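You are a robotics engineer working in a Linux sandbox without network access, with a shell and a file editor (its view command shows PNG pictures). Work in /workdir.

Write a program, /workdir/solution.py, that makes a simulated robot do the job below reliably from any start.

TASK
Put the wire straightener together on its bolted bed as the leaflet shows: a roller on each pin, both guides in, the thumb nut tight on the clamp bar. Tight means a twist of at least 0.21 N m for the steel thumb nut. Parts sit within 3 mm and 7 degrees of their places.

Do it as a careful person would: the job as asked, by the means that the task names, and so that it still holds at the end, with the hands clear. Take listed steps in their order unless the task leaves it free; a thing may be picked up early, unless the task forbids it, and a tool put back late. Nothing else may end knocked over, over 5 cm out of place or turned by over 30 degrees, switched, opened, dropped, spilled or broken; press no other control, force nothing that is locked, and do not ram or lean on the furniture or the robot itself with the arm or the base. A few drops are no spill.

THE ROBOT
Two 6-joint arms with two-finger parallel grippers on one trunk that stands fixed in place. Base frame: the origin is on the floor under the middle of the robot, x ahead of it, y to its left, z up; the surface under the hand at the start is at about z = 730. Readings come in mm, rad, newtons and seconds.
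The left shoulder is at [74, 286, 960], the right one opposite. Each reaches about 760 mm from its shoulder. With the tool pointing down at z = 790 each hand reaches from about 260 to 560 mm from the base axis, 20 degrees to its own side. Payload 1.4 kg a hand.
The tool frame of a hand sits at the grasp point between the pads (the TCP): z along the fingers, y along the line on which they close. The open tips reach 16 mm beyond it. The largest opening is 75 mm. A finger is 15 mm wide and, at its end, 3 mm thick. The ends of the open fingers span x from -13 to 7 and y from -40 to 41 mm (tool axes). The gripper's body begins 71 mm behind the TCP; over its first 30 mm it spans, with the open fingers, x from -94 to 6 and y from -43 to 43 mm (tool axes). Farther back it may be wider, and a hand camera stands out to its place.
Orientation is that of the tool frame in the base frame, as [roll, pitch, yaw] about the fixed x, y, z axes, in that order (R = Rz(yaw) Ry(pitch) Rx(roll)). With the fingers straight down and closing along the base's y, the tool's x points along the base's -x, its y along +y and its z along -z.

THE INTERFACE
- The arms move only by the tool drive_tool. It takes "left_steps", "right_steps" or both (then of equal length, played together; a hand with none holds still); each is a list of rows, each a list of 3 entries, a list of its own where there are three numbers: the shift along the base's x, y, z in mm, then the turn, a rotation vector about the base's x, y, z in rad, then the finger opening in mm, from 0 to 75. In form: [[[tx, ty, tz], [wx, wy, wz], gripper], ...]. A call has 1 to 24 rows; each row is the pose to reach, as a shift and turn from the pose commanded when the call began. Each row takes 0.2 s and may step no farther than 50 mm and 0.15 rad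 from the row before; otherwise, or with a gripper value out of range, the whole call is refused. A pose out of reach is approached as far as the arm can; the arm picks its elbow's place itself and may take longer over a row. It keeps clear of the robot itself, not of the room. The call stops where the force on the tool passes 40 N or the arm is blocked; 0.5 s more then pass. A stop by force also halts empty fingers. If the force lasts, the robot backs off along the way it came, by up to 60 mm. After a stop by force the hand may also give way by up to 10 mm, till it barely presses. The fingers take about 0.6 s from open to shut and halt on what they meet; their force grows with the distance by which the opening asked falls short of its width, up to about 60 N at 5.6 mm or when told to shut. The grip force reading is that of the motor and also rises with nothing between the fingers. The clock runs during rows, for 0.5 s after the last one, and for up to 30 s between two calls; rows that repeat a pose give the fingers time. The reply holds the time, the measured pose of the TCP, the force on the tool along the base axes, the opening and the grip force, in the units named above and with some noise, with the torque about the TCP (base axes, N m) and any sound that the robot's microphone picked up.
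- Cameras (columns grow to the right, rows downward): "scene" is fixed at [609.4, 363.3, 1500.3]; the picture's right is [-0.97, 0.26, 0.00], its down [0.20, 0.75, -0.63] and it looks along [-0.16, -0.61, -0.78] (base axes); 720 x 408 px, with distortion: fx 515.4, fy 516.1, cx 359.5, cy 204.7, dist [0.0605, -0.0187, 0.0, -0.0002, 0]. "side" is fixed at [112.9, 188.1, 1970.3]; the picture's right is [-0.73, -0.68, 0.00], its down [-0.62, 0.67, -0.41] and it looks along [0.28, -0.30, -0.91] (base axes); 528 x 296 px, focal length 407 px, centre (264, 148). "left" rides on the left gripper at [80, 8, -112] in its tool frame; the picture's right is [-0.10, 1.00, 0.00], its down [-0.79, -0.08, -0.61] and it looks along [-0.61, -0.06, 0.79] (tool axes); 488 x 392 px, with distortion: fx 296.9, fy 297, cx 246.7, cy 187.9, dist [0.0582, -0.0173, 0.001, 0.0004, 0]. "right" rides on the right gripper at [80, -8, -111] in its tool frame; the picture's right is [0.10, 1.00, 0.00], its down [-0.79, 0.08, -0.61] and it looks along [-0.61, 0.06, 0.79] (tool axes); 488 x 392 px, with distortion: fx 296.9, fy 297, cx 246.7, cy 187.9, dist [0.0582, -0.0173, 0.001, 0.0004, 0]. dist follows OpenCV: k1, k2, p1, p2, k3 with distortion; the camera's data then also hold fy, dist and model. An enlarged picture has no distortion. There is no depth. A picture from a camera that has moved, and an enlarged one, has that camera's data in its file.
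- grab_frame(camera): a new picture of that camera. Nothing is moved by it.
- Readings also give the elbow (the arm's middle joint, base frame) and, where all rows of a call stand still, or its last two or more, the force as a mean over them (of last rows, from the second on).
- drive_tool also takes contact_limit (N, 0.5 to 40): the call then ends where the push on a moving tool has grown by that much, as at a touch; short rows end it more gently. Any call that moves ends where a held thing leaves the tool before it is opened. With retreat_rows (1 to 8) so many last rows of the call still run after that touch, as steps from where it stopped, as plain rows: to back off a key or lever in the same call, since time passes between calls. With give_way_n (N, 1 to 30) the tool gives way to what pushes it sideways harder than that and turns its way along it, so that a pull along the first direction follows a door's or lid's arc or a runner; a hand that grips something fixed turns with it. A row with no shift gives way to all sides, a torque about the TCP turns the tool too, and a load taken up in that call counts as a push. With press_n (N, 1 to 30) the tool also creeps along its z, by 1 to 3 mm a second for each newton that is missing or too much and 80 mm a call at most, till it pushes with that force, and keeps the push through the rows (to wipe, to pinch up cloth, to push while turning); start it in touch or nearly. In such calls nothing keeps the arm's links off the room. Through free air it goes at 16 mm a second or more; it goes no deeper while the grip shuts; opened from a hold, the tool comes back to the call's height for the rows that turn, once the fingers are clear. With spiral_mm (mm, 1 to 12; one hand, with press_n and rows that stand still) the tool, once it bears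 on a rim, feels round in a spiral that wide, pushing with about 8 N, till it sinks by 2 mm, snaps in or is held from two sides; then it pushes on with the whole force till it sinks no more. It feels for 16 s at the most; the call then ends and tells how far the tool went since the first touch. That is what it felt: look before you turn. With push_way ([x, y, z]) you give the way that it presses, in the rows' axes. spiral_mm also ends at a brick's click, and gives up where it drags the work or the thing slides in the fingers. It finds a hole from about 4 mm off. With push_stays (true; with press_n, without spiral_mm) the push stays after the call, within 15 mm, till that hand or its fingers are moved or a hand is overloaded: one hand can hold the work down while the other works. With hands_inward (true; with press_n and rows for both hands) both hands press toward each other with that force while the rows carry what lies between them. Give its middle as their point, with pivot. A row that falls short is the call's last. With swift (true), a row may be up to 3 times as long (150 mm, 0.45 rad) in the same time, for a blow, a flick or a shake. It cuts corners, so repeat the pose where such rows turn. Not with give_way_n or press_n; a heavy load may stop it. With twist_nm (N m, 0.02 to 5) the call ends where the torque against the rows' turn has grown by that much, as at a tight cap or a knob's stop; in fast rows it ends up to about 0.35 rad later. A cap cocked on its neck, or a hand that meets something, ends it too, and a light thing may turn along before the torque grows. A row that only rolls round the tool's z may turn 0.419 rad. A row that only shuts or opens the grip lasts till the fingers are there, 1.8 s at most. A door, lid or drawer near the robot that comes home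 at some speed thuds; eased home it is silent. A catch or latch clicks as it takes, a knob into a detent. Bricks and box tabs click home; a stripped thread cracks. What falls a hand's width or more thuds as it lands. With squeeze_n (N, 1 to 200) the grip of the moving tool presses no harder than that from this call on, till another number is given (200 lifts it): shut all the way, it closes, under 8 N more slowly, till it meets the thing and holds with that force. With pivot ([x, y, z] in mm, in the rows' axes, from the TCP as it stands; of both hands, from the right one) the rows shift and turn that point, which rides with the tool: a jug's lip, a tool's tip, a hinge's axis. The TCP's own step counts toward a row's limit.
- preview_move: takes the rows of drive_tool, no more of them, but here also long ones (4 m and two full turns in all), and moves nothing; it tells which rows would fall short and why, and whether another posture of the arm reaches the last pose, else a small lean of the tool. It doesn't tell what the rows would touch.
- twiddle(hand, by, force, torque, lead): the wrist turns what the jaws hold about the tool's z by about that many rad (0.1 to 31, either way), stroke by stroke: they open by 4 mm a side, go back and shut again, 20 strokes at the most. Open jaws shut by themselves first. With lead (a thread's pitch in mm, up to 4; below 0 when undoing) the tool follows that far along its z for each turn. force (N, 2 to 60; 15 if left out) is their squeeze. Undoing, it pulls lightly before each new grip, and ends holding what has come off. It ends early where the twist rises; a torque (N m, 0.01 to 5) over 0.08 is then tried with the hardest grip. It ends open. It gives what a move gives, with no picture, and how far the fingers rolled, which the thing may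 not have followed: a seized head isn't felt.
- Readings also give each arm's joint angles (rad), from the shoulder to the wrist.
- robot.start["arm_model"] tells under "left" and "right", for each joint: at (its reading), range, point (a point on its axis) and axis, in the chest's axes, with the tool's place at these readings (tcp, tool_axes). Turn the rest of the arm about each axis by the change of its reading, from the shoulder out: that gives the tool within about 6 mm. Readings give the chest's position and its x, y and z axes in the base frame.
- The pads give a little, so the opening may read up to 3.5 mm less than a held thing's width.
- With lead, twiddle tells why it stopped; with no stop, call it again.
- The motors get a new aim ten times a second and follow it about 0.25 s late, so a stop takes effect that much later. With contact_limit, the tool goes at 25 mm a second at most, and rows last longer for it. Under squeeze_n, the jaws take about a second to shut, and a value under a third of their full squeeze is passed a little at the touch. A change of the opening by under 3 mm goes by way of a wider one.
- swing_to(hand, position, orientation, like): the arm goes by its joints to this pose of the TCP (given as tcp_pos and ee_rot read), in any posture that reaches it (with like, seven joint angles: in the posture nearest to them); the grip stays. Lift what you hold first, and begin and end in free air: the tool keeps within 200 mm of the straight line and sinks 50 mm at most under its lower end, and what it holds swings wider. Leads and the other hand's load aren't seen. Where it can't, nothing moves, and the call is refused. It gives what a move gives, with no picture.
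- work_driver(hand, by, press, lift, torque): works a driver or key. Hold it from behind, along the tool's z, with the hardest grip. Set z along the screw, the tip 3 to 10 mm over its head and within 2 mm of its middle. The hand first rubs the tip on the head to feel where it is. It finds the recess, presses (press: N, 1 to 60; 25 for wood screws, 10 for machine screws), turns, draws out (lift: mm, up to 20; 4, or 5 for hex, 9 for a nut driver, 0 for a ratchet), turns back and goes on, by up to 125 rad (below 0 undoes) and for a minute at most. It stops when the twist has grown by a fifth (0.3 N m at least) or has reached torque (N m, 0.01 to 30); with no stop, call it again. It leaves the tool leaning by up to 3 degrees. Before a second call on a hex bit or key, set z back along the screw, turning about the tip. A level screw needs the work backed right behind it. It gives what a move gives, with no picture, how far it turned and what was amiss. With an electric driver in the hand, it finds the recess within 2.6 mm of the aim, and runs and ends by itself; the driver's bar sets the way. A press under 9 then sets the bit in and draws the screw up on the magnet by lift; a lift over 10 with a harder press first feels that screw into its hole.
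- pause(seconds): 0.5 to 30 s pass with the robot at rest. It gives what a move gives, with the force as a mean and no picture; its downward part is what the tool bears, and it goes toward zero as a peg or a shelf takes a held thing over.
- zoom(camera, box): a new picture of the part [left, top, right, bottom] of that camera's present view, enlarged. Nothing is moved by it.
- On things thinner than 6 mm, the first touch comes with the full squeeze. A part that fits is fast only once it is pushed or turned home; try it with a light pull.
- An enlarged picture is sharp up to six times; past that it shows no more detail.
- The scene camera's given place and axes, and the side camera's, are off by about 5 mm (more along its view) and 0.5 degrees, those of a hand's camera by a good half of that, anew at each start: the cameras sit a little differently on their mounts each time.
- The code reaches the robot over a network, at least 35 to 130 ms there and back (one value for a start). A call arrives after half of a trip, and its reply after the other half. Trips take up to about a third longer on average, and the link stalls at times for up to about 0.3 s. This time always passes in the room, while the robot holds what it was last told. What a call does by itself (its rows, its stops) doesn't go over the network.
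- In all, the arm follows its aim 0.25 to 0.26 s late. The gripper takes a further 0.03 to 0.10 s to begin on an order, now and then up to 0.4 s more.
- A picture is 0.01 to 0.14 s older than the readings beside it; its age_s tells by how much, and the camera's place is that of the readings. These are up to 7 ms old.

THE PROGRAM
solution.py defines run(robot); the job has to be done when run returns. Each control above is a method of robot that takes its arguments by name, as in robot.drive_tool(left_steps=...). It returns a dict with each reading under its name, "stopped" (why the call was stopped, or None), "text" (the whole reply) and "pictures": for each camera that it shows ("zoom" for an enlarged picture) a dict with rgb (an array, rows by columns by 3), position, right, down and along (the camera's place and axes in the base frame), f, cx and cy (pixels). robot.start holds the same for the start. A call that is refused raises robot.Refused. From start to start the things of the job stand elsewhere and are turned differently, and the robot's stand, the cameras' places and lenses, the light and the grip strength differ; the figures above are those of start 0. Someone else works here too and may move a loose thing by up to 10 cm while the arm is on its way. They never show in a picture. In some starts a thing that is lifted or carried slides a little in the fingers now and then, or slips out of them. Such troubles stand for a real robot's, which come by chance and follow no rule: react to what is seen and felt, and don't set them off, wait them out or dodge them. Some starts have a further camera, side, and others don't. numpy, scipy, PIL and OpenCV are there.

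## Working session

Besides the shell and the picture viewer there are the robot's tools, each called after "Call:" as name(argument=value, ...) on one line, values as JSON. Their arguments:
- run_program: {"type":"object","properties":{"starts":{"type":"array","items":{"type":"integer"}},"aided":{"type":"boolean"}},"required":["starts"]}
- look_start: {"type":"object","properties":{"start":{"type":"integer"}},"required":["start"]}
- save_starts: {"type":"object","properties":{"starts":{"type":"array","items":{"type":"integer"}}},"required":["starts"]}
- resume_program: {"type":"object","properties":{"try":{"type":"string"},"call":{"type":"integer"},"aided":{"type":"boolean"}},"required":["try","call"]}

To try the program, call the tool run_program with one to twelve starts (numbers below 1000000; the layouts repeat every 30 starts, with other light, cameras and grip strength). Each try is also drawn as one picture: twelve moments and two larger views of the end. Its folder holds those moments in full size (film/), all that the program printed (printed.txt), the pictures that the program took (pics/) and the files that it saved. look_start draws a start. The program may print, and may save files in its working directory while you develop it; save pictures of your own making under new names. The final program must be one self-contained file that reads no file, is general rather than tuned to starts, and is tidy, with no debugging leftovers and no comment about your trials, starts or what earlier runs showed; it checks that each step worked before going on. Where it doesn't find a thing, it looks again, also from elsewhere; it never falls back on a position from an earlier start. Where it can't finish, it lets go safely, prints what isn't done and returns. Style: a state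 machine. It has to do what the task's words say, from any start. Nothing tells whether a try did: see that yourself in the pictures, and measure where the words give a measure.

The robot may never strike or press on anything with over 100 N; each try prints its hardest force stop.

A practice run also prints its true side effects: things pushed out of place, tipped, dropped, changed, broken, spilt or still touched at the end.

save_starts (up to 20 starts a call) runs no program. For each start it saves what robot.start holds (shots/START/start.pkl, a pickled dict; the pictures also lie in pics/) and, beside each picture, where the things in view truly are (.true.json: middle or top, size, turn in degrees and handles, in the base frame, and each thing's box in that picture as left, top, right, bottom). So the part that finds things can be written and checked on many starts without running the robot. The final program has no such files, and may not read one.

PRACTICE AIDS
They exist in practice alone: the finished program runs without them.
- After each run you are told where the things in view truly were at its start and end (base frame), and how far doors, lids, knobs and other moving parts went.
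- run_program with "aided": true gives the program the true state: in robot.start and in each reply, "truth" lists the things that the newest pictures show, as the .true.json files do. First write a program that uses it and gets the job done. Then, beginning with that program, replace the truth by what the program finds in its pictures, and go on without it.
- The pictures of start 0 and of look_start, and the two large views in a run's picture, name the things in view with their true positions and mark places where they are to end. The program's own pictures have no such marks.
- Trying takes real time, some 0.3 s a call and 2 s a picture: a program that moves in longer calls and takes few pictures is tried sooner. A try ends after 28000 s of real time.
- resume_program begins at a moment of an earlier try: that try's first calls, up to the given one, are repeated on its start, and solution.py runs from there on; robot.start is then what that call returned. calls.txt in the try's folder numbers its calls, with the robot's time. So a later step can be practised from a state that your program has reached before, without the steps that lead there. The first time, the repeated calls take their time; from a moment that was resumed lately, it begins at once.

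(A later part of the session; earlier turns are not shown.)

```bash
cd /workdir; awk '$1>=100' runs/030_start19/log.txt | grep -v " fit \|camera pic\|glide\|fingers\|DEPTH\|HOLD" | cut -c1-230 | sed -n 12,75p; echo; grep "SETBACK\|STOPPED\|TEXT\|leads\|CONFIRMED\|PLAN guide\|PLAN slide" runs/030_start14/log.txt runs/030_start10/log.txt -h | cut -c1-230
```

```text
 133  201.5   PLAN thumb nut right cost 7.0 width 29 pick (-277.6 -245.2 20.8 yaw -180 lean 20.0) place (39.0 -5.4 71.6 yaw 100 lean 20.1) seat
 133  201.5 APPROACH cpu 23
 134  206.5   travel r (-265.7 -245.2 86.5 yaw -180 lean 20.0) miss [-1.1 -0.7 -0.5 | -0.3 -0.3 -0.1] F [ 0.1 -0.2 -1.3] gap 36.9
 135  206.5   locate thumb nut pic 136 score 0.65 [-4.6 1.0 -5.5 | 0.0 -0.0 0.0] (-287.7 -244.2 1.2 yaw 0 lean 0.1)
 135  206.5    truth [-297.1 -232.3    7. ] yaw 109 tilt 0
 135  206.5 GRASP cpu 23
 137  208.8   locate thumb nut pic 138 score 0.07 [2.4 1.4 -0.6 | -0.0 0.0 -0.1] (-285.3 -242.8 0.6 yaw -0 lean 0.1)
 137  208.8   SETBACK Setback in GRASP: the thumb nut is not where it was truth [-297.1 -232.3    7. ] yaw 109 tilt 0
 137  208.8 RECOVER cpu 24
 140  212.8 SURVEY cpu 24
 141  215.7   travel r (-224.4 -268.9 265.0 yaw 180 lean 0.0) miss [-0.6 1.7 0.2 | 0.3 0.5 -0.1] F [-0.6  1.1 -2.4] gap 74.5
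 142  219.5   travel l (-219.4 331.1 265.0 yaw 180 lean 0.0) miss [-0.9 -0.2 -0.1 | -0.4 -0.1 -0.5] F [0.3 0.9 0. ] gap 75.0
 150  219.5   leads nut -282,-245,7 0.70; nut 120,-134,26 0.71; nut~ -18,-59,32 0.37; missing thumb nut
 150  219.5   things rac -106,-169,13 0.72; ree -31,314,10 0.72; ree -131,314,10 0.72; pin -182,-160,33 0.72; pin -144,-165,33 0.71; pin -107,-170,33 0.70; pin -31,-179,33 0.69; pin -69,-174,33 0.69; gui -47,141,18 0.77; rol -4,-3
 150  219.5 CHOOSE cpu 37
 150  219.5 CONFIRM cpu 37
 150  219.5   CONFIRMED
 150  219.5 CHOOSE cpu 37
 150  219.5 CONFIRM cpu 37
 151  237.3   travel l (-318.0 505.1 265.0 yaw -120 lean 0.0) miss [0.9 -0.4 -0.4 | -0.1 0.3 0.3] F [ 0.3 -0.2 -0.5] gap 75.0
 152  241.3   travel r (60.1 -111.3 131.6 yaw 159 lean 17.0) miss [0.2 0.0 1.6 | 0.0 -0.1 0.3] F [-2.1 -1.   0.1] gap 74.5
 154  245.7   travel r (77.4 -182.3 131.6 yaw -131 lean 17.0) miss [1.9 -0.9 -1.0 | -0.1 -0.2 -0.1] F [-2.2  0.9 -1.4] gap 74.5
 155  245.7   BOTH nut z 21 axis z 1.00 x 0 -> 0.15 (102.1 -152.1 21.0 yaw 0 lean 0.0)
 155  245.7   BOTH nut z 8 axis z 1.00 x 0 -> 0.44 (111.5 -150.7 10.9 yaw 1 lean 0.1)
 155  245.7   BOTH nut z 29 axis z 0.00 x 0 -> 0.21 (101.9 -144.0 27.7 yaw -108 lean 90.0)
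 155  245.7   BOTH nut z 15 axis z 0.00 x 0 -> 0.13 (103.6 -148.3 15.1 yaw -124 lean 90.0)
 155  245.7   BOTH nut z 21 axis z -1.00 x 0 -> 0.05 (99.4 -148.0 21.3 yaw 0 lean 0.0)
 155  245.7   BOTH nut z 8 axis z -1.00 x 0 -> 0.35 (110.1 -146.7 8.1 yaw -0 lean 0.0)
 155  245.7   BOTH nut z 17 axis z 0.97 x 0 -> 0.15 (99.2 -141.7 21.9 yaw -72 lean 1.2)
 155  245.7   BOTH nut z 25 axis z -0.26 x 0 -> 0.00 (94.0 -157.9 30.7 yaw 111 lean 31.1)
 155  245.7   BOTH nut z 17 axis z -0.97 x 0 -> 0.15 (107.6 -147.2 12.0 yaw 106 lean 19.8)
 155  245.7   CONFIRMED
 155  245.7 CHOOSE cpu 44
 155  245.7 CONFIRM cpu 44
 156  255.9   travel r (-54.0 -54.3 101.5 yaw 172 lean 5.0) miss [-2.3 -1.0 -1.3 | 0.1 0.4 -0.0] F [ 1.4  0.6 -0.2] gap 74.5
 158  260.2   travel r (-35.2 -91.1 101.5 yaw -118 lean 5.0) miss [0.1 -1.1 -0.2 | -0.2 -0.1 -0.5] F [0.8 0.5 0.1] gap 74.5
 159  260.2   BOTH nut z 34 axis z 1.00 x 0 -> 0.16 (-10.2 -36.7 33.7 yaw -0 lean 0.0)
 159  260.2   BOTH nut z 25 axis z 1.00 x 0 -> 0.09 (-8.0 -54.4 25.1 yaw 0 lean 0.0)
 159  260.2   BOTH nut z 17 axis z 1.00 x 0 -> 0.11 (-15.8 -74.3 17.1 yaw 0 lean 0.0)
 159  260.2   BOTH nut z 8 axis z 1.00 x 0 -> 0.03 (-19.8 -71.3 7.6 yaw -0 lean 0.0)
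 159  260.2   BOTH nut z 41 axis z 0.00 x 0 -> 0.26 (-13.5 -59.7 41.0 yaw -0 lean 90.0)
 159  260.2   BOTH nut z 33 axis z 0.00 x 0 -> 0.04 (-15.7 -53.9 32.3 yaw 3 lean 90.0)
 159  260.2   BOTH nut z 24 axis z 0.00 x 0 -> 0.22 (-37.6 -79.4 24.3 yaw 3 lean 90.0)
 159  260.2   BOTH nut z 15 axis z 0.00 x 0 -> 0.26 (-2.6 -59.8 14.9 yaw 180 lean 90.0)
 159  260.2   BOTH nut z 34 axis z -1.00 x 0 -> 0.09 (-8.8 -66.1 33.6 yaw -0 lean 0.0)
 159  260.2   BOTH nut z 25 axis z -1.00 x 0 -> 0.10 (-29.4 -69.4 25.1 yaw 0 lean 0.0)
 159  260.2   BOTH nut z 17 axis z -1.00 x 0 -> 0.08 (-26.5 -80.2 17.0 yaw 0 lean 0.0)
 159  260.2   BOTH nut z 8 axis z -1.00 x 0 -> 0.03 (-10.3 -82.6 7.5 yaw 0 lean 0.0)
 159  260.2   BOTH nut z 26 axis z 0.97 x 0 -> 0.00 (-9.7 -60.9 41.0 yaw -73 lean 24.2)
 159  260.2   BOTH nut z 20 axis z 0.97 x 0 -> 0.00 (-23.1 -103.8 23.0 yaw -103 lean 21.3)
 159  260.2   BOTH nut z 14 axis z 0.97 x 0 -> 0.00 (-37.7 -79.2 30.0 yaw -105 lean 5.0)
 159  260.2   BOTH nut z 33 axis z -0.26 x 0 -> 0.52 (-2.4 -53.2 18.8 yaw 1 lean 83.7)
 159  260.2   BOTH nut z 27 axis z -0.26 x 0 -> 0.23 (-7.7 -49.9 26.1 yaw 175 lean 77.5)
 159  260.2   BOTH nut z 22 axis z -0.26 x 0 -> 0.00 (-11.9 -51.7 48.6 yaw 173 lean 81.6)
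 159  260.2   BOTH nut z 26 axis z -0.97 x 0 -> 0.00 (-7.6 -50.4 39.4 yaw 7 lean 36.6)
 159  260.2   BOTH nut z 20 axis z -0.97 x 0 -> 0.00 (-26.8 -71.8 29.2 yaw -41 lean 38.7)
 159  260.2   BOTH nut z 14 axis z -0.97 x 0 -> 0.00 (-35.2 -104.5 29.7 yaw 87 lean 73.1)
 159  260.2   CONFIRMED nut~ -2,-53,19 0.46;truth [-297.1 -232.3    7. ] yaw 109 tilt 0
 159  260.2 CHOOSE cpu 60
 159  260.2   SETBACK Setback in CHOOSE: no thumb nut can be brought to its place
 159  260.2 RECOVER cpu 61
 162  280.4 SURVEY cpu 61
 163  284.2   travel r (-224.4 -268.9 265.0 yaw 180 lean 0.0) miss [-0.4 0.7 1.5 | 0.0 0.0 0.2] F [1.8 0.5 1. ] gap 74.5
 164  288.0   travel l (-219.4 331.1 265.0 yaw 180 lean 0.0) miss [2.3 -1.1 0.2 | -0.2 -0.5 -0.4] F [1.1 0.4 0.3] gap 75.0

  35   55.0   leads missing
  35   55.0   PLAN slide block right cost 8.2 width 44 pick (-90.6 190.6 26.7 yaw -127 lean 45.0) place (2.9 -6.0 44.7 yaw -90 lean 45.0) seat
 511  804.1   PLAN guide right cost 9.2 width 18 pick (97.0 -14.4 37.4 yaw -136 lean 50.0) place (-143.4 -5.8 37.4 yaw -120 lean 50.0) STOPOVER
 522  820.9   PLAN guide right cost 3.8 width 16 pick (92.1 -20.0 32.0 yaw -128 lean 50.8) place (-149.0 -12.0 33.4 yaw -125 lean 50.8) STOPOVER
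 529  831.5   PLAN guide right cost 0.9 width 10 pick (-140.7 0.4 39.1 yaw 150 lean 15.0) place (-22.3 -99.0 51.1 yaw 180 lean 15.0) seat
 554  861.5   SETBACK Setback in CHOOSE: no guide can be brought to its place truth [ -30.  -100.9   28. ] yaw -91 tilt 0
 567  871.7   leads gui~ 37,18,34 0.53; gui 211,39,18 0.48; gui~ 231,25,8 0.46; missing guide
 572  914.5   CONFIRMED
 572  914.5   CONFIRMED
 572  914.5   CONFIRMED
 574  930.5   leads missing guide
 576  936.1   leads gui~ 33,-114,17 0.58; missing guide
 580  947.4   CONFIRMED
 582  958.3   leads missing guide
 586  972.2   leads gui 201,-57,18 0.59; gui~ 31,113,17 0.56; missing guide
 592  990.8   CONFIRMED
 598 1008.7   CONFIRMED
 602 1026.7   leads gui 220,-258,18 0.58; missing guide
 606 1033.4   CONFIRMED gui~ 245,-255,5 0.48;truth [ -30.  -100.9   28. ] yaw -91 tilt 0
 608 1037.7   SETBACK Setback in CHOOSE: no guide can be brought to its place truth [ -30.3 -419.9   18. ] yaw 50 tilt 0
 621 1047.5   leads gui 211,39,18 0.47; gui~ 231,25,8 0.45; gui~ 37,18,34 0.54; missing guide
 621 1047.5   CONFIRMED
 621 1047.5   CONFIRMED
 626 1089.5   CONFIRMED
 628 1104.7   leads missing guide
 630 1110.0   leads gui -23,-420,17 0.72; gui 224,-259,18 0.60; missing guide
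 634 1118.9   CONFIRMED gui -21,-422,17 0.72;truth [ -30.3 -419.9   18. ] yaw 50 tilt 0
 634 1118.9   PLAN guide right cost 15.4 width 18 pick (-19.9 -414.2 35.2 yaw 80 lean 56.0) place (-175.3 -5.3 36.6 yaw -135 lean 55.7) STOPOVER
 652 1153.6   PLAN guide left cost 0.5 width 10 pick (-170.4 1.7 39.2 yaw 105 lean 20.0) place (-23.2 99.0 51.2 yaw 180 lean 20.0) seat
  33   57.1   leads missing
  33   57.1   PLAN slide block left cost 6.0 width 44 pick (15.5 175.0 27.2 yaw 156 lean 5.0) place (-138.9 60.0 27.1 yaw 180 lean 5.0) STOPOVER
  50   97.7   PLAN slide block right cost 3.9 width 44 pick (-139.9 60.0 27.5 yaw 180 lean 10.0) place (2.9 0.1 45.5 yaw -90 lean 10.0) seat
  60  117.7   STOPPED stopped in row 6 (right hand): the held thing left the tool; the commanded pose is now the measured one
  60  117.7   SETBACK Setback in GRASP: stopped in row 6 (right hand): the held thing left the tool; the commanded pose is now the measured one truth [-132.1   55.7    8. ] yaw -180 tilt 0
  71  129.5   leads missing
  71  129.5   PLAN slide block right cost 8.6 width 44 pick (-134.2 60.1 27.9 yaw -179 lean 20.0) place (2.9 6.3 45.9 yaw -90 lean 20.0) seat
 577  960.5   PLAN guide right cost 0.3 width 10 pick (-150.8 -22.7 38.7 yaw -102 lean 10.0) place (-21.4 -99.0 50.8 yaw -180 lean 10.0) seat
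 603  994.7   PLAN guide right cost 5.2 width 10 pick (-148.6 -385.5 37.8 yaw 130 lean 45.0) place (-27.5 99.0 50.1 yaw 180 lean 45.0) seat
```

```bash
cd /workdir; ls; wc -l src/p*.py; cat build.sh; ls runs | tail -20
```

```text
build.sh
dev
old
pics
runs
shots
solution.py
src
start0
   203 src/p1_geometry.py
   179 src/p2_things.py
   228 src/p3_vision.py
   317 src/p4_finding.py
   276 src/p5_arm.py
   331 src/p6_planning.py
   878 src/p7_job.py
  2412 total
#!/bin/bash
cd /workdir/src; cat p[0-9]*.py "$@" > ../solution.py; cd /tmp; python3 -c "
import runpy; g=runpy.run_path('/workdir/solution.py'); 'log' in g and g['log']('ok')"; wc -l /workdir/solution.py
024_start19
024_start3
024_start9
025_start0
025_start11
025_start17
026_start0
026_start17
027_start3
027_start6
027_start9
028_start3
028_start6
028_start9
029_start36
029_start7
030_start10
030_start14
030_start18
030_start19
```

```bash
cd /workdir; cat src/p7*.py
```

```text
# ---------------------------------------------------------------------------- the job

CALIBRATION_VIEWS = [(0, 30, 0, 200), (35, 25, 0, 150), (-35, 25, 0, 150), (0, 12, 18, 130),
                     (0, 48, -15, 150)]     # azimuth, tilt, side tilt (degrees) and distance
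SEARCH_SPOTS = [(x, y, 0) for x in (-190, 30) for y in (-320, -110, 90, 280)]
MOST_SETBACKS = 8                           # for one part
MOST_MISSES = 12                            # of a seat's mouth, with one grip
THREAD_PITCH, NUT_OPENING = 1.25, 41
NUT_TWIST, NUT_HELD_TWIST = 0.45, 0.26      # N m beyond the running nut's: at one step, at two


class State(enum.Enum):
    LOCATE = enum.auto()
    CALIBRATE = enum.auto()
    SURVEY = enum.auto()
    SEARCH = enum.auto()
    CONFIRM = enum.auto()
    FIND_TOP = enum.auto()
    CHOOSE = enum.auto()
    APPROACH = enum.auto()
    GRASP = enum.auto()
    CARRY = enum.auto()
    SET_DOWN = enum.auto()
    INSERT = enum.auto()
    LOWER = enum.auto()
    LOWER_BAR = enum.auto()
    THREAD = enum.auto()
    RELEASE = enum.auto()
    CHECK = enum.auto()
    SHOVE = enum.auto()
    TIGHTEN = enum.auto()
    INSPECT = enum.auto()
    RECOVER = enum.auto()
    FINISH = enum.auto()
    DONE = enum.auto()


class Job:
    """The state machine. Each state is a method of the same name that gives the next state, or
    raises a Setback, which leads to RECOVER."""

    def __init__(self, robot):
        self.robot = robot
        self.arms = [Arm(robot, side) for side in SHOULDERS]
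        self.arms[1].other, self.arms[0].other = self.arms
        self.room = None
        self.scene = None
        self.seats = leaflet_seats()
        self.loose = []                 # the things that stand on the table or in the rack
        self.leads = []                 # what may be a missing part, till it is seen from near by
        self.unsearched = []            # the stretches of the table that the hands have yet to look at
        self.first_tiles = []           # the scene camera's pictures from before anything was moved
        self.first_places = []          # the corners of the parts in them
        self.last_tiles = []
        self.plan = Plan()
        self.hold = np.eye(4)           # the held thing's pose in the tool frame
        self.taken_with = np.eye(4)     # the tool's pose when it took that thing
        self.probe = None
        self.touch = None               # the tool's pose when the held part last stood on a rim
        self.farness = collections.Counter()    # how much too far off each hand sees each kind
        self.tight = False
        self.setbacks = collections.Counter()

    def work(self):
        state = State.LOCATE
        while state is not State.DONE:
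            state = self.step(state)

    def step(self, state):
        try:
            return getattr(self, state.name.lower())()
        except (Setback, self.robot.Refused) as setback:
            print(f"Setback in {state.name}: {setback}")
            self.note_setback()
            return State.DONE if state is State.FINISH else State.RECOVER

    def note_setback(self, weight=1):
        """Counts a setback against the present step, and steers later plans off the failed one."""
        self.setbacks[self.next_seat] += weight
        if self.plan.grip is not None:
            self.plan.arm.shunned += [pose @ self.plan.grip for pose in (self.plan.start, self.plan.goal)]

    # ---- what is where

    @property
    def next_seat(self):
        return next((seat for seat in self.seats
                     if not seat.checked or seat.kind is NUT and not self.tight), None)

    @property
    def things(self):
        return self.loose + [seat.thing for seat in self.seats if seat.thing]

    def missing(self, kinds):
        """Those of these kinds that are not all accounted for."""
        return [kind for kind in kinds if sum(thing.kind is kind for thing in self.things) < kind.count]

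    def free_seat(self, kind):
        return next(seat for seat in self.seats if seat.kind is kind and not seat.thing)

    def solids(self, *without):
        return [solid for thing in self.things if thing not in without for solid in thing.solids()]

    def obstacles(self, *without):
        return BED.solids + self.room.solids + self.solids(*without)

    def scene_view(self, box=None):
        if box is None:
            view = View(self.robot.grab_frame(camera="scene")["pictures"]["scene"])
        else:
            view = View(self.robot.zoom(camera="scene", box=box)["pictures"]["zoom"])
        view.pose = self.scene.pose @ inv(self.scene.read_pose) @ view.read_pose
        view.table = table_colour(view, self.things)
        return view

    def hand_view(self, arm, points=None):
        view = arm.picture(points)
        view.screens = [solid.moved(arm.tool) for solid in hand_solids(arm.gap)[:-2]]
        view.table = table_colour(view, self.things)
        return view

    def hand_by_bed(self, arm, wide=False):
        """Looks at the bed. Gives the view from where the hand truly is, and the bed's fit."""
        view = self.hand_view(arm)
        held = self.plan.thing.kind.shape.placed(arm.tool @ self.hold) if len(arm.load) else []
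        view.screens += held
        screened, believed = view.behind(self.solids()), view.pose
        found = Fit(np.eye(4)) if wide else find_camera(screened, spread(3, 3, 1, 1))
        if found.support < 0.55:
            screened.pose = believed
            found = find_camera(screened, spread(15, 15, 4, 4), wide=True)
        view.pose = screened.pose
        view.screens = [solid.moved(view.pose @ inv(believed)) for solid in view.screens]
        return view, found

    def sight_bed(self, arm, wide=False):
        """Corrects the arm's place by the bed, if that shows. Gives the view."""
        view, found = self.hand_by_bed(arm, wide)
        if found.support > 0.5:
            arm.learn_place(view.pose @ inv(arm.mount), min(1, 0.5 / found.doubt[:3].max()))
        return view

    def sight_thing(self, arm, thing, radius):
        """Finds a thing near its known place with the hand's camera, and corrects that. Gives the view."""
        kind, first = thing.kind, radius > 6
        points = np.vstack([thing.corners + way * (radius + 6) for way in (X, -X, Y, -Y)])
        view = self.hand_view(arm, points).behind(BED.solids + self.solids(thing))
        level, lying = abs(thing.pose[2, :3]).max() > 0.999, abs(thing.pose[2, 2]) < 0.9
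        turns = np.arange(0, 360, 6) if kind is GUIDE or lying else np.arange(-8, 9, 4)
        turns = turns if first and (kind.turns or lying) else [0]
        poses = [motion(np.r_[0, 0, 0, Z * turn * DEG], thing.at) @ thing.pose for turn in turns]
        seen = locate(view, kind, poses, radius, spread(4, 2, 0.1 if level else 3, 8), 6)
        if seen.score < 0.35 + 0.2 * (norm(seen.at - thing.at) > 1.6 * radius):
            if lying and not first:
                return view
            self.loose.remove(thing)
            raise Setback(f"the {kind.name} is not where it was")
        alike = equivalents(kind, seen.pose)
        if kind is GUIDE and lying:
            alike = np.vstack([alike, alike @ about(X, np.pi)])
        thing.pose = min(alike, key=lambda pose: norm(between(thing.pose, pose)[3:]))
        return view

    def sight_hold(self, arm):
        """Measures how the held thing sits in the fingers, in which it may have slid."""
        kind, centre = self.plan.thing.kind, self.hold[:3, 3]
        if not self.holding(arm):
            raise Setback(f"the {kind.name} slipped out")
        points = apply(arm.tool @ self.hold, kind.corners * 1.15 + 3 * np.sign(kind.corners))
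        view = self.hand_view(arm, points).seen_from(arm.tool)
        coarse = view.excerpt(centre, norm(kind.size) / 2 + 12, 1.6)
        poses = [motion(np.r_[0, 0, 0, Y * turn * DEG], PINCH) @ self.hold for turn in range(-35, 36, 5)]
        if kind is GUIDE or self.plan.seat not in self.seats:
            poses += list(self.hold @ about(self.plan.thing.pose[2, :3], np.arange(-45, 46, 6) * DEG))
        guesses = [shift(view.pose[:3, :2] @ slide / coarse.scale(centre) * (1, 0, 1)) @ pose
                   for _, pose, slide in best_slides(coarse, coarse.edge_maps(1.2), kind.shape, poses, 16, 3)]
        widths = (*np.geomspace(max(2, view.scale(centre) * 1.4), 1.4, 4), 1, 0.7)
        doubt = np.r_[2, 0.5, 2, np.array([1, 1 if kind is PIN else 1.8, 3]) * DEG]
        found = likeliest([fit(view, kind.shape, guess, doubt, widths, pivot=PINCH)
                           for guess in (self.hold, *guesses)])
        if found.support > 0.42:
            self.hold = found.pose
            arm.load = apply(self.hold, kind.corners)

    def sight_host(self, view, seat):
        """Measures where the part truly sits that another is to go into or onto."""
        host = seat.host.thing
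        doubt = spread(0.3, 0.1, 0.2, 1) if host.kind is PIN else spread(0.7, 0.2, 0.2, 1)
        found = fit(view.behind(BED.solids + self.solids(host)), host.kind.shape, seat.host.place, doubt)
        if found.support > 0.5 and found.shown > 0.3:
            host.pose = found.pose

    def lower_end(self, tool):
        """Where the held part's lower end is with the tool at a pose."""
        pose = tool @ self.hold
        return apply(pose, (0, 0, -self.plan.thing.kind.size[2] / 2 * np.sign(pose[2, 2])))

    def sight_depth(self, arm):
        """How deep the held part is in its seat. The readings can't tell, as the hand bends under load."""
        view, found = self.hand_by_bed(arm)
        bend = 0 if found.support > 0.5 else 2.5
        self.touch = shift(0, 0, bend) @ view.pose @ inv(arm.mount)
        return self.plan.seat.rim - self.lower_end(self.touch)[2]

    def draw_hold_nearer(self, arm, distance):
        """Moves the held part's believed place along the line on which the camera sees its end."""
        sight = arm.mount[:3, 3] - apply(inv(arm.tool), self.lower_end(arm.tool))
        self.hold = shift(sight / norm(sight) * distance) @ self.hold

    def learn_from_miss(self, arm):
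        """Notes where the part came down. A picture tells poorly how far off a slim part is;
        that it stood on the rim tells it well."""
        seat, end = self.plan.seat, self.lower_end(self.touch)
        if seat.kind in (PIN, GUIDE) and abs(seat.rim - end[2]) < 5:
            sight = apply(self.touch, arm.mount[:3, 3]) - end
            nearer = np.clip((seat.rim - end[2]) * norm(sight) / max(sight[2], 40), -5, 5)
            self.draw_hold_nearer(arm, nearer)
            self.farness[arm, seat.kind] += 0.6 * nearer * (self.probe.misses == 0)
        self.probe.missed((self.lower_end(self.touch) - seat.mouth)[:2])

    def sight_seat(self, view, seat):
        """The fit of a part in its seat, or else somewhere above it."""
        place, kind = seat.place, seat.kind
        view = view.behind(BED.solids + self.solids(seat.thing))
        guesses = [shift(0, 0, up) @ place for up in np.arange(0, seat.at_depth(-2)[2, 3] - place[2, 3], 4)]
        if kind is BLOCK:
            guesses += [shift(0, out * side, 4.3) @ place @ about(Y, 5.4 * DEG * side)
                        for side in (-1, 1) for out in (2, 5, 8, 11, 14)]
        widths = (*np.geomspace(max(2, view.scale(place[:3, 3])), 1.4, 3), 1, 0.7)
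        doubt = spread(1.2, 1.5, 2, 2) if kind is BLOCK else spread(0.7, 1.5, 0.1, 2)
        return likeliest([fit(view, kind.shape, guess, doubt, widths) for guess in guesses])

    def overlook(self, arm, point, azimuth, tilt=25, side=0, distance=75):
        """Takes the open hand to where its camera has a clear view of a point."""
        outward = np.arctan2(*(point - arm.shoulder[:3, 3])[1::-1])
        turn = about(Z, outward) @ about(X, side * DEG) @ facing(azimuth * DEG, tilt * DEG)
        self.bring(arm, shift(point) @ turn @ shift(30, 0, -distance), 75.0, 30)

    def look_down(self, arm, point, azimuth, distance):
        """Takes the open hand to a steep view of a point: from farther back or from another side
        where it has to. Tells whether there is such a view."""
        outward = np.arctan2(*(point - arm.shoulder[:3, 3])[1::-1])
        back, turn = np.array(list(itertools.product(range(9), (0, -15, 15, -40, 40)))).T
        tools = shift(point) @ facing(outward + (azimuth + turn) * DEG, np.minimum(5 + 6 * back, 35) * DEG)
        tools[:, :3, 3] += tools[:, :3, 0] * 30 - tools[:, :3, 2] * (distance + 25 * back[:, None])
        costs = effort(arm, tools, 75, self.room.solids) + back + abs(turn) / 12
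        if np.isfinite(costs.min()):
            self.bring(arm, tools[costs.argmin()], 75.0, 15)
        return np.isfinite(costs.min())

    def examine(self, arm, seat):
        """Looks whether a part is in its seat, from other sides too if it does not seem so."""
        corners, fits = apply(seat.place, seat.kind.corners), []
        for azimuth in (None, -30, 30):
            if azimuth is not None:
                self.overlook(arm, seat.mouth, azimuth)
            self.sight_bed(arm)
            view = self.hand_view(arm, np.vstack([corners, corners + 20 * Z]))
            sight = view.eye - seat.mouth
            if norm(sight[:2]) > 0.35 * sight[2]:
                fits.append(self.sight_seat(view, seat))
                if seated(seat, fits[-1]):
                    return fits[-1]
        return max(fits, key=lambda found: found.support, default=Fit(seat.place))

    # ---- the arms

    def lay_out_rests(self):
        """Works out where each arm can wait, from straight ahead outward as far as the wall lets it."""
        for arm, outward in zip(self.arms, (1, -1)):
            rests = arm.shoulder @ about(Z, outward * np.arange(-20, 61, 5) * DEG) @ REST
            clear = [apply(rest, BODY_SKIN)[:, 1].min() > self.room.wall_y + 22 for rest in rests]
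            rests = list(rests[:max(1, np.cumprod(clear).sum())])
            arm.rests = rests[4:] or rests[-1:]

    def nearest_arm(self, point):
        return min(self.arms, key=lambda arm: norm(arm.shoulder[:3, 3] - point))

    def shade(self, arm, tool):
        """How much of the table an arm hides from the scene camera at a pose."""
        joints = [frame[:3, 3] for frame in joint_frames(arm.links_for(tool)[0])]
        points = apply(arm.shoulder, np.linspace(joints[:-1], joints[1:], 6).reshape(-1, 3))
        points = np.vstack([points, apply(tool, BODY_SKIN[::8])])
        eye = self.scene.eye
        shadow = eye + (points - eye) * eye[2] / (eye[2] - points[:, 2:])
        beyond = (abs(shadow[:, :2] - (-50, -75)) - (250, 350)).max(1)
        return ramp(beyond, 90, -30) @ ramp(self.room.stand.distance(shadow), -20, 60)

    def park(self, arm, rest):
        if arm.parked is not rest:
            arm.opening = 75.0
            try:
                arm.travel(rest, self.room)
            except Setback:
                arm.rests = arm.rests[:-2] or arm.rests[:1]
                raise
            arm.parked = rest
< truncated lines 300-571 >
...thing.kind is PIN:
            arm.glide(shift(0, 0, 18) @ tool, 5, 0, False)
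        arm.glide(arm.clear(tool, self.room), 20, 0)
        return State.CARRY

    def carry(self):
        """Takes the part over its seat or its stopover."""
        arm, seat = self.plan.arm, self.plan.seat
        if not self.holding(arm):
            raise Setback(f"the {seat.kind.name} slipped out")
        if seat.kind is NUT and seat in self.seats:
            self.plan.goal = self.plan.goal @ about(Z, self.sweep(arm, self.plan.goal, self.plan.grip)[1])
        arm.travel(self.goal_tool(0), self.room)
        if seat not in self.seats:
            return State.SET_DOWN
        self.sight_bed(arm)
        self.touch = None
        self.probe = Search({BLOCK: (0.7, 6), ROLLER: 0.6}.get(seat.kind, 1.2))
        return State.INSERT

    def set_down(self):
        """Sets the part down on the table, to take it again with another grip."""
        arm, thing = self.plan.arm, self.plan.thing
        self.sight_hold(arm)
        if self.hold_changed():
            return self.replan(None)
        arm.glide(self.goal_tool(-8), 20)
        arm.trace([self.goal_tool(-8), self.goal_tool(3)])
        thing.pose = self.plan.seat.pose
        self.loose.append(thing)
        self.let_go(arm, self.plan.width + 2 * RELEASE_ROOM, thing.kind.bite + 6)
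        return State.CHOOSE if self.setbacks[self.next_seat] <= MOST_SETBACKS else State.FINISH

    # ---- the states: fitting a part

    def insert(self):
        """Lines the part up above its seat and tries whether it goes in."""
        arm, seat = self.plan.arm, self.plan.seat
        self.sight_hold(arm)
        if self.hold_changed():
            arm.glide(arm.clear(arm.tool, self.room), 20)
            return self.replan(seat)
        if self.touch is None:
            self.draw_hold_nearer(arm, self.farness[arm, seat.kind])
        else:
            self.learn_from_miss(arm)
        if self.probe.misses >= MOST_MISSES:
            raise Setback(f"the {seat.kind.name} does not go in")
        arm.glide(self.goal_tool(-13), 12)
        view = self.sight_bed(arm)
        if seat.host:
            self.sight_host(view, seat)
        if arm.links_for(self.goal_tool(0))[1] > LONGEST_SPAN:
            raise Setback(f"the {seat.kind.name}'s place is out of this hand's reach")
        aim = self.probe.aim
        arm.glide(self.goal_tool(-8, aim), 4)
        arm.glide(self.goal_tool(-3, aim), 4)
        arm.trace([self.goal_tool(-3, aim), self.goal_tool(7.5, aim)])
        depth, needed = self.sight_depth(arm), 2.5
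        if 2 < depth < 4.8 and seat.kind is not NUT:
            arm.trace([self.goal_tool(7.5, aim), self.goal_tool(11.5, aim)])
            depth, needed = self.sight_depth(arm), depth + 1.5
        elif depth <= needed and seat.kind is BLOCK:
            depth = self.slide_across(arm, aim)
        if depth > needed:
            return {BAR: State.LOWER_BAR, NUT: State.THREAD}.get(seat.kind, State.LOWER)
        arm.glide(self.goal_tool(-14, aim), 8)
        return State.INSERT

    def slide_across(self, arm, aim):
        """Slides the block over the rim on which it stands, toward its slot. Gives its depth then."""
        touch = self.touch
        off = (self.lower_end(touch) - self.plan.seat.mouth)[0]
        across = aim - X[:2] * (off + 2 * np.sign(off))
        arm.trace([self.goal_tool(7.5, aim), self.goal_tool(4, aim), self.goal_tool(4, across),
                   self.goal_tool(7.5, across)], 1)
        depth, self.touch = self.sight_depth(arm), touch
        return depth

    def lower(self):
        """Takes the part on down, and sees that it has gone along."""
        arm, seat = self.plan.arm, self.plan.seat
        aside = self.eased_aside(arm)
        arm.trace([self.goal_tool(7, aside), self.goal_tool(seat.depth + 2.5, aside)], 3)
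        if self.sight_depth(arm) > seat.depth / 2 + 1:
            return State.RELEASE
        arm.glide(self.goal_tool(-14, aside), 4)
        return State.INSERT

    def lower_bar(self):
        """Takes the bar down the stud, and turns it a little where it comes to rest on a lug."""
        arm = self.plan.arm
        aside, stud = self.eased_aside(arm), self.plan.seat.mouth

        def turned(angle, depth):
            return motion(np.r_[0, 0, 0, Z * angle * DEG], stud) @ self.goal_tool(depth, aside)

        last = turned(0, 7)
        for angle in (0, 2.5, -2.5, 5, -5):
            arm.trace([last, turned(angle, 17), turned(angle, 26.5)], 3)
            last = turned(angle, 26.5)
            if self.sight_depth(arm) > 21.3:
                arm.trace([last, turned(0, 27.5)])
                return State.RELEASE
        raise Setback("the clamp bar does not go between the lugs")

    def thread(self):
        """Starts the nut on the stud's thread."""
        arm = self.plan.arm
        grip = inv(self.hold)
        pose = self.goal_tool(8.5, self.eased_aside(arm)) @ self.hold
        arm.trace([arm.tool, pose @ grip])
        self.swing(arm, pose, grip, 0, self.sweep(arm, pose, grip)[0], shut=True)
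        return State.RELEASE

    def release(self):
        """Lets go of the part in its seat and draws the hand back."""
        seat, thing = self.plan.seat, self.plan.thing
        if not self.holding(self.plan.arm):
            raise Setback(f"the {seat.kind.name} slipped out")
        seat.thing, thing.pose = thing, seat.place
        self.let_go(self.plan.arm, self.plan.width + RELEASE_ROOM, seat.kind.bite + 4)
        return State.CHECK

    def check(self):
        """Looks whether the part sits in its place."""
        arm, seat, thing = self.plan.arm, self.plan.seat, self.plan.seat.thing
        found = self.examine(arm, seat)
        off = between(seat.place, found.pose)
        if seated(seat, found):
            if seat.kind is NUT:
                thing.pose = shift(STUD, found.pose[2, 3])
            seat.checked = True
            for each in self.arms:
                each.shunned = []
            return State.CHOOSE
        if found.support > 0.4 and seat.kind is BLOCK and abs(off[0]) < 2 and off[2] < 8 \
                and self.setbacks[seat] < MOST_SETBACKS:
            self.setbacks[seat] += 0.5
            thing.pose = found.pose
            return State.SHOVE
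        seat.thing = None
        if found.support < 0.5:
            raise Setback(f"the {seat.kind.name} is not in its place")
        self.note_setback()
        thing.pose = found.pose
        self.loose.append(thing)
        return State.CHOOSE

    def shove(self):
        """With shut fingers, pushes the block off the end guide on which one end of it rests."""
        seat, block = self.plan.seat, self.plan.seat.thing
        downhill = Y * np.sign(block.pose[1, 2])
        tools = facing(*np.array(list(itertools.product(AZIMUTHS, TILTS))).T)
        fingers = np.einsum("nij,pj->npi", tools[:, :3, :3], hand_points(0))
        fingers[..., 2] -= fingers[..., 2].min(1, keepdims=True)
        lead = (fingers @ downhill).max(1, where=fingers[..., 2] < 12, initial=-99)
        tools[:, :3, 3] = seat.pose[:3, 3] - downhill * (BLOCK.size[0] / 2 + lead[:, None])
        tools[:, 0, 3] -= tools[:, 0, :3] @ FINGERTIP[:2].mean(0)
        tools[:, 2, 3] = END_GUIDE_TOP + 4.5 - (tools[:, 2, :3] @ FINGERTIP.T).min(1)
        starts, ends = shift(downhill * (block.at @ downhill - 9)) @ tools, shift(downhill * 11) @ tools
        costs = np.array([effort(arm, starts, 0, self.obstacles(), 20) + strain(arm, ends)
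                          + 2 * (arm is not self.plan.arm) for arm in self.arms])
        if np.isinf(costs.min()):
            raise Setback("the slide block rests on an end guide")
        which, best = np.unravel_index(costs.argmin(), costs.shape)
        arm, start, end = self.arms[which], starts[best], ends[best]
        self.plan.arm = arm
        self.bring(arm, start, 0.0)
        arm.glide(shift(0, 0, 22) @ start)
        self.sight_bed(arm)
        arm.settle(start, apply(start, PINCH), 1.5, 6, 2)
        arm.trace([start, end])
        arm.trace([end, shift(downhill * -8) @ tools[best]], 4)
        block.pose = seat.place
        self.let_go(arm, 0, 15)
        arm.set_fingers(75)
        return State.CHECK

    # ---- the states: the thumb nut

    def sweep(self, arm, pose, grip):
        """The least and the most that the nut can be turned from a pose with one grip on it."""
        turns = np.arange(-140, 141, 5) * DEG
        solids = self.obstacles(next(seat.thing for seat in self.seats if seat.kind is NUT))
        cost = effort(arm, pose @ about(Z, turns) @ grip, NUT_OPENING + 3, solids, 8)
        blocked, best = np.r_[-1, np.flatnonzero(cost > 7), len(turns)], cost.argmin()
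        if cost[best] > 7:
            return 0.0, 0.0
        return turns[blocked[blocked < best].max() + 1], turns[blocked[blocked > best].min() - 1]

    def swing(self, arm, pose, grip, start, end, shut):
        """Takes the hand round the stud from one turn to another; if shut, down the thread too.
        Gives the twist with which the nut bears against that."""
        turns = start + (end - start) * eased(rows_needed(np.r_[0, 0, 0, 0, 0, end - start], 1, 0.14))
        arm.follow([shift(0, 0, shut * THREAD_PITCH * (turn - start) / (2 * np.pi))
                    @ pose @ about(Z, turn) @ grip for turn in turns], 2 if shut else 1, not shut)
        force = self.room.base[:3, :3] @ arm.reply[arm.side + "_wrist_force"]
        return arm.reply[arm.side + "_moment"][2] + np.cross(arm.tool[:3, 3] - pose[:3, 3], force)[2] / 1000

    def widest_sweep(self, seat):
        """The arm and the grip that turn the nut the farthest in a stroke, and that stroke."""
        found = []
        tools = next(grips(Thing(NUT, seat.pose)))[1][:len(TILTS)]
        for arm, tool, tilt in ((arm, *pair) for arm in self.arms for pair in zip(tools, TILTS)):
            grip = about(Z, np.arctan2(*(seat.mouth - arm.shoulder[:3, 3])[1::-1])) @ inv(seat.pose) @ tool
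            low, high = self.sweep(arm, seat.pose, grip)
            found.append((high - low - 2 * abs(tilt) + 30 * DEG * (arm is self.plan.arm), arm, grip, low, high))
        return max(found, key=lambda sweep: sweep[0] if sweep[4] > sweep[3] else -np.inf)[1:]

    def tighten(self):
        """Runs the nut down stroke by stroke, and at the end by short steps until it is tight."""
        seat = self.next_seat
        nut = seat.thing
        arm, grip, low, high = self.widest_sweep(seat)
        self.plan = Plan(0, arm, NUT.size[0], grip, seat.pose, nut, seat)
        self.bring(arm, nut.pose @ about(Z, high) @ grip, NUT_OPENING)
        arm.glide(shift(0, 0, 16) @ nut.pose @ about(Z, high) @ grip)
        self.sight_bed(arm)
        arm.settle(nut.pose @ about(Z, high) @ grip, nut.at, 2)
        drop, twists, rise = THREAD_PITCH * (high - low) / (2 * np.pi), [0.08], 0
        for stroke in range(int(14 / max(drop, 0.1))):
            if stroke % 3 == 0:
                self.sight_nut(arm, nut, 1 if stroke == 0 else 0.5)
            left = nut.at[2] - seat.pose[2, 3] - drop
            ready = nut.pose @ about(Z, high) @ grip
            if norm(twist_of(arm.tool @ inv(ready), nut.at)[:3]) > 3.2:
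                arm.settle(ready, nut.at, 2)
            arm.set_fingers(0, squeeze_n=50)
            if not self.holding(arm):
                raise Setback("the fingers missed the thumb nut")
            steps = int((high - low) / (28 * DEG)) + 1 if left < 0.8 or rise > 0.15 else 1
            turns = np.linspace(high, low, steps + 1)
            for start, end in zip(turns, turns[1:]):
                twist = self.swing(arm, nut.pose, grip, start, end, shut=True)
                last, rise = rise, twist - min(np.median(twists), 0.15)
                twists.append(twist)
                nut.pose = shift(0, 0, THREAD_PITCH * (end - start) / (2 * np.pi)) @ nut.pose
                if left < 2.5 and (rise > NUT_TWIST or min(last, rise) > NUT_HELD_TWIST):
                    self.tight, nut.pose = True, seat.pose
                    self.let_go(arm, NUT_OPENING, NUT.bite + 4)
                    return State.CHOOSE
            arm.set_fingers(NUT_OPENING)
            self.swing(arm, nut.pose, grip, low, high, shut=False)
        raise Setback("the thumb nut does not get tight")

    def sight_nut(self, arm, nut, trust):
        """Measures how far down the stud the nut is."""
        self.sight_bed(arm)
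        view = self.hand_view(arm, nut.corners + 3 * Z).behind(self.solids(nut))
        found = fit(view, NUT.shape, nut.pose, spread(1.5, 2, 1, 1), (8, 5, 3, 2, 1.4, 1))
        if found.support > 0.5:
            nut.pose = shift(STUD, nut.at[2] + trust * (found.pose[2, 3] - nut.at[2]))

    # ---- the states: ending

    def inspect(self):
        """Looks over the finished straightener; its topmost parts vouch for those beneath."""
        arm = self.plan.arm
        self.overlook(arm, RAIL_TOP * Z, 0)
        for seat in self.seats:
            if seat.kind in (ROLLER, GUIDE) and not seated(seat, self.examine(arm, seat)):
                seat.checked = False
                return State.CHOOSE
        return State.FINISH

    def recover(self):
        """Gets the hand clear after a setback: with its part to a stopover, or else empty."""
        arm, setbacks = self.plan.arm, self.setbacks[self.next_seat]
        if setbacks > MOST_SETBACKS + 4 or setbacks > MOST_SETBACKS and not (arm and len(arm.load)):
            return State.FINISH
        if self.room is None:
            return State.LOCATE
        if min(len(each.sightings) for each in self.arms) < 3:
            return State.CALIBRATE
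        if arm and len(arm.load) and self.holding(arm):
            arm.glide(arm.clear(arm.tool, self.room), 12)
            return self.replan(None)
        if arm and arm.parked is None:
            if len(arm.load):
                self.plan.thing.pose = arm.tool @ self.hold
            self.let_go(arm, arm.opening or arm.gap + RELEASE_ROOM, 10)
        return State.SURVEY

    def finish(self):
        """Tells what is not done, and takes the hands clear."""
        for seat in self.seats:
            if not seat.checked:
                print(f"Not done: a {seat.kind.name} is not in its place.")
        if not self.tight:
            print("Not done: the thumb nut is not tight.")
        for arm in self.arms if self.room else ():
            if arm.parked is None:
                self.let_go(arm, arm.opening or arm.gap + RELEASE_ROOM, 10)
                self.park(arm, arm.rests[-1])
        return State.DONE


def seated(seat, found):
    """Whether a fit has a part in its seat. The nut may still be up on its thread."""
    off = between(seat.place, found.pose)
    aside, height = (3.5, 11) if seat.kind is NUT else (2.8, 2.6)
    return (found.support > 0.42 and found.shown > 0.3 and norm(off[:2]) < aside
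            and -2.8 < off[2] < height and norm(off[3:5]) < 2.5 * DEG)


def run(robot):
    Job(robot).work()
```

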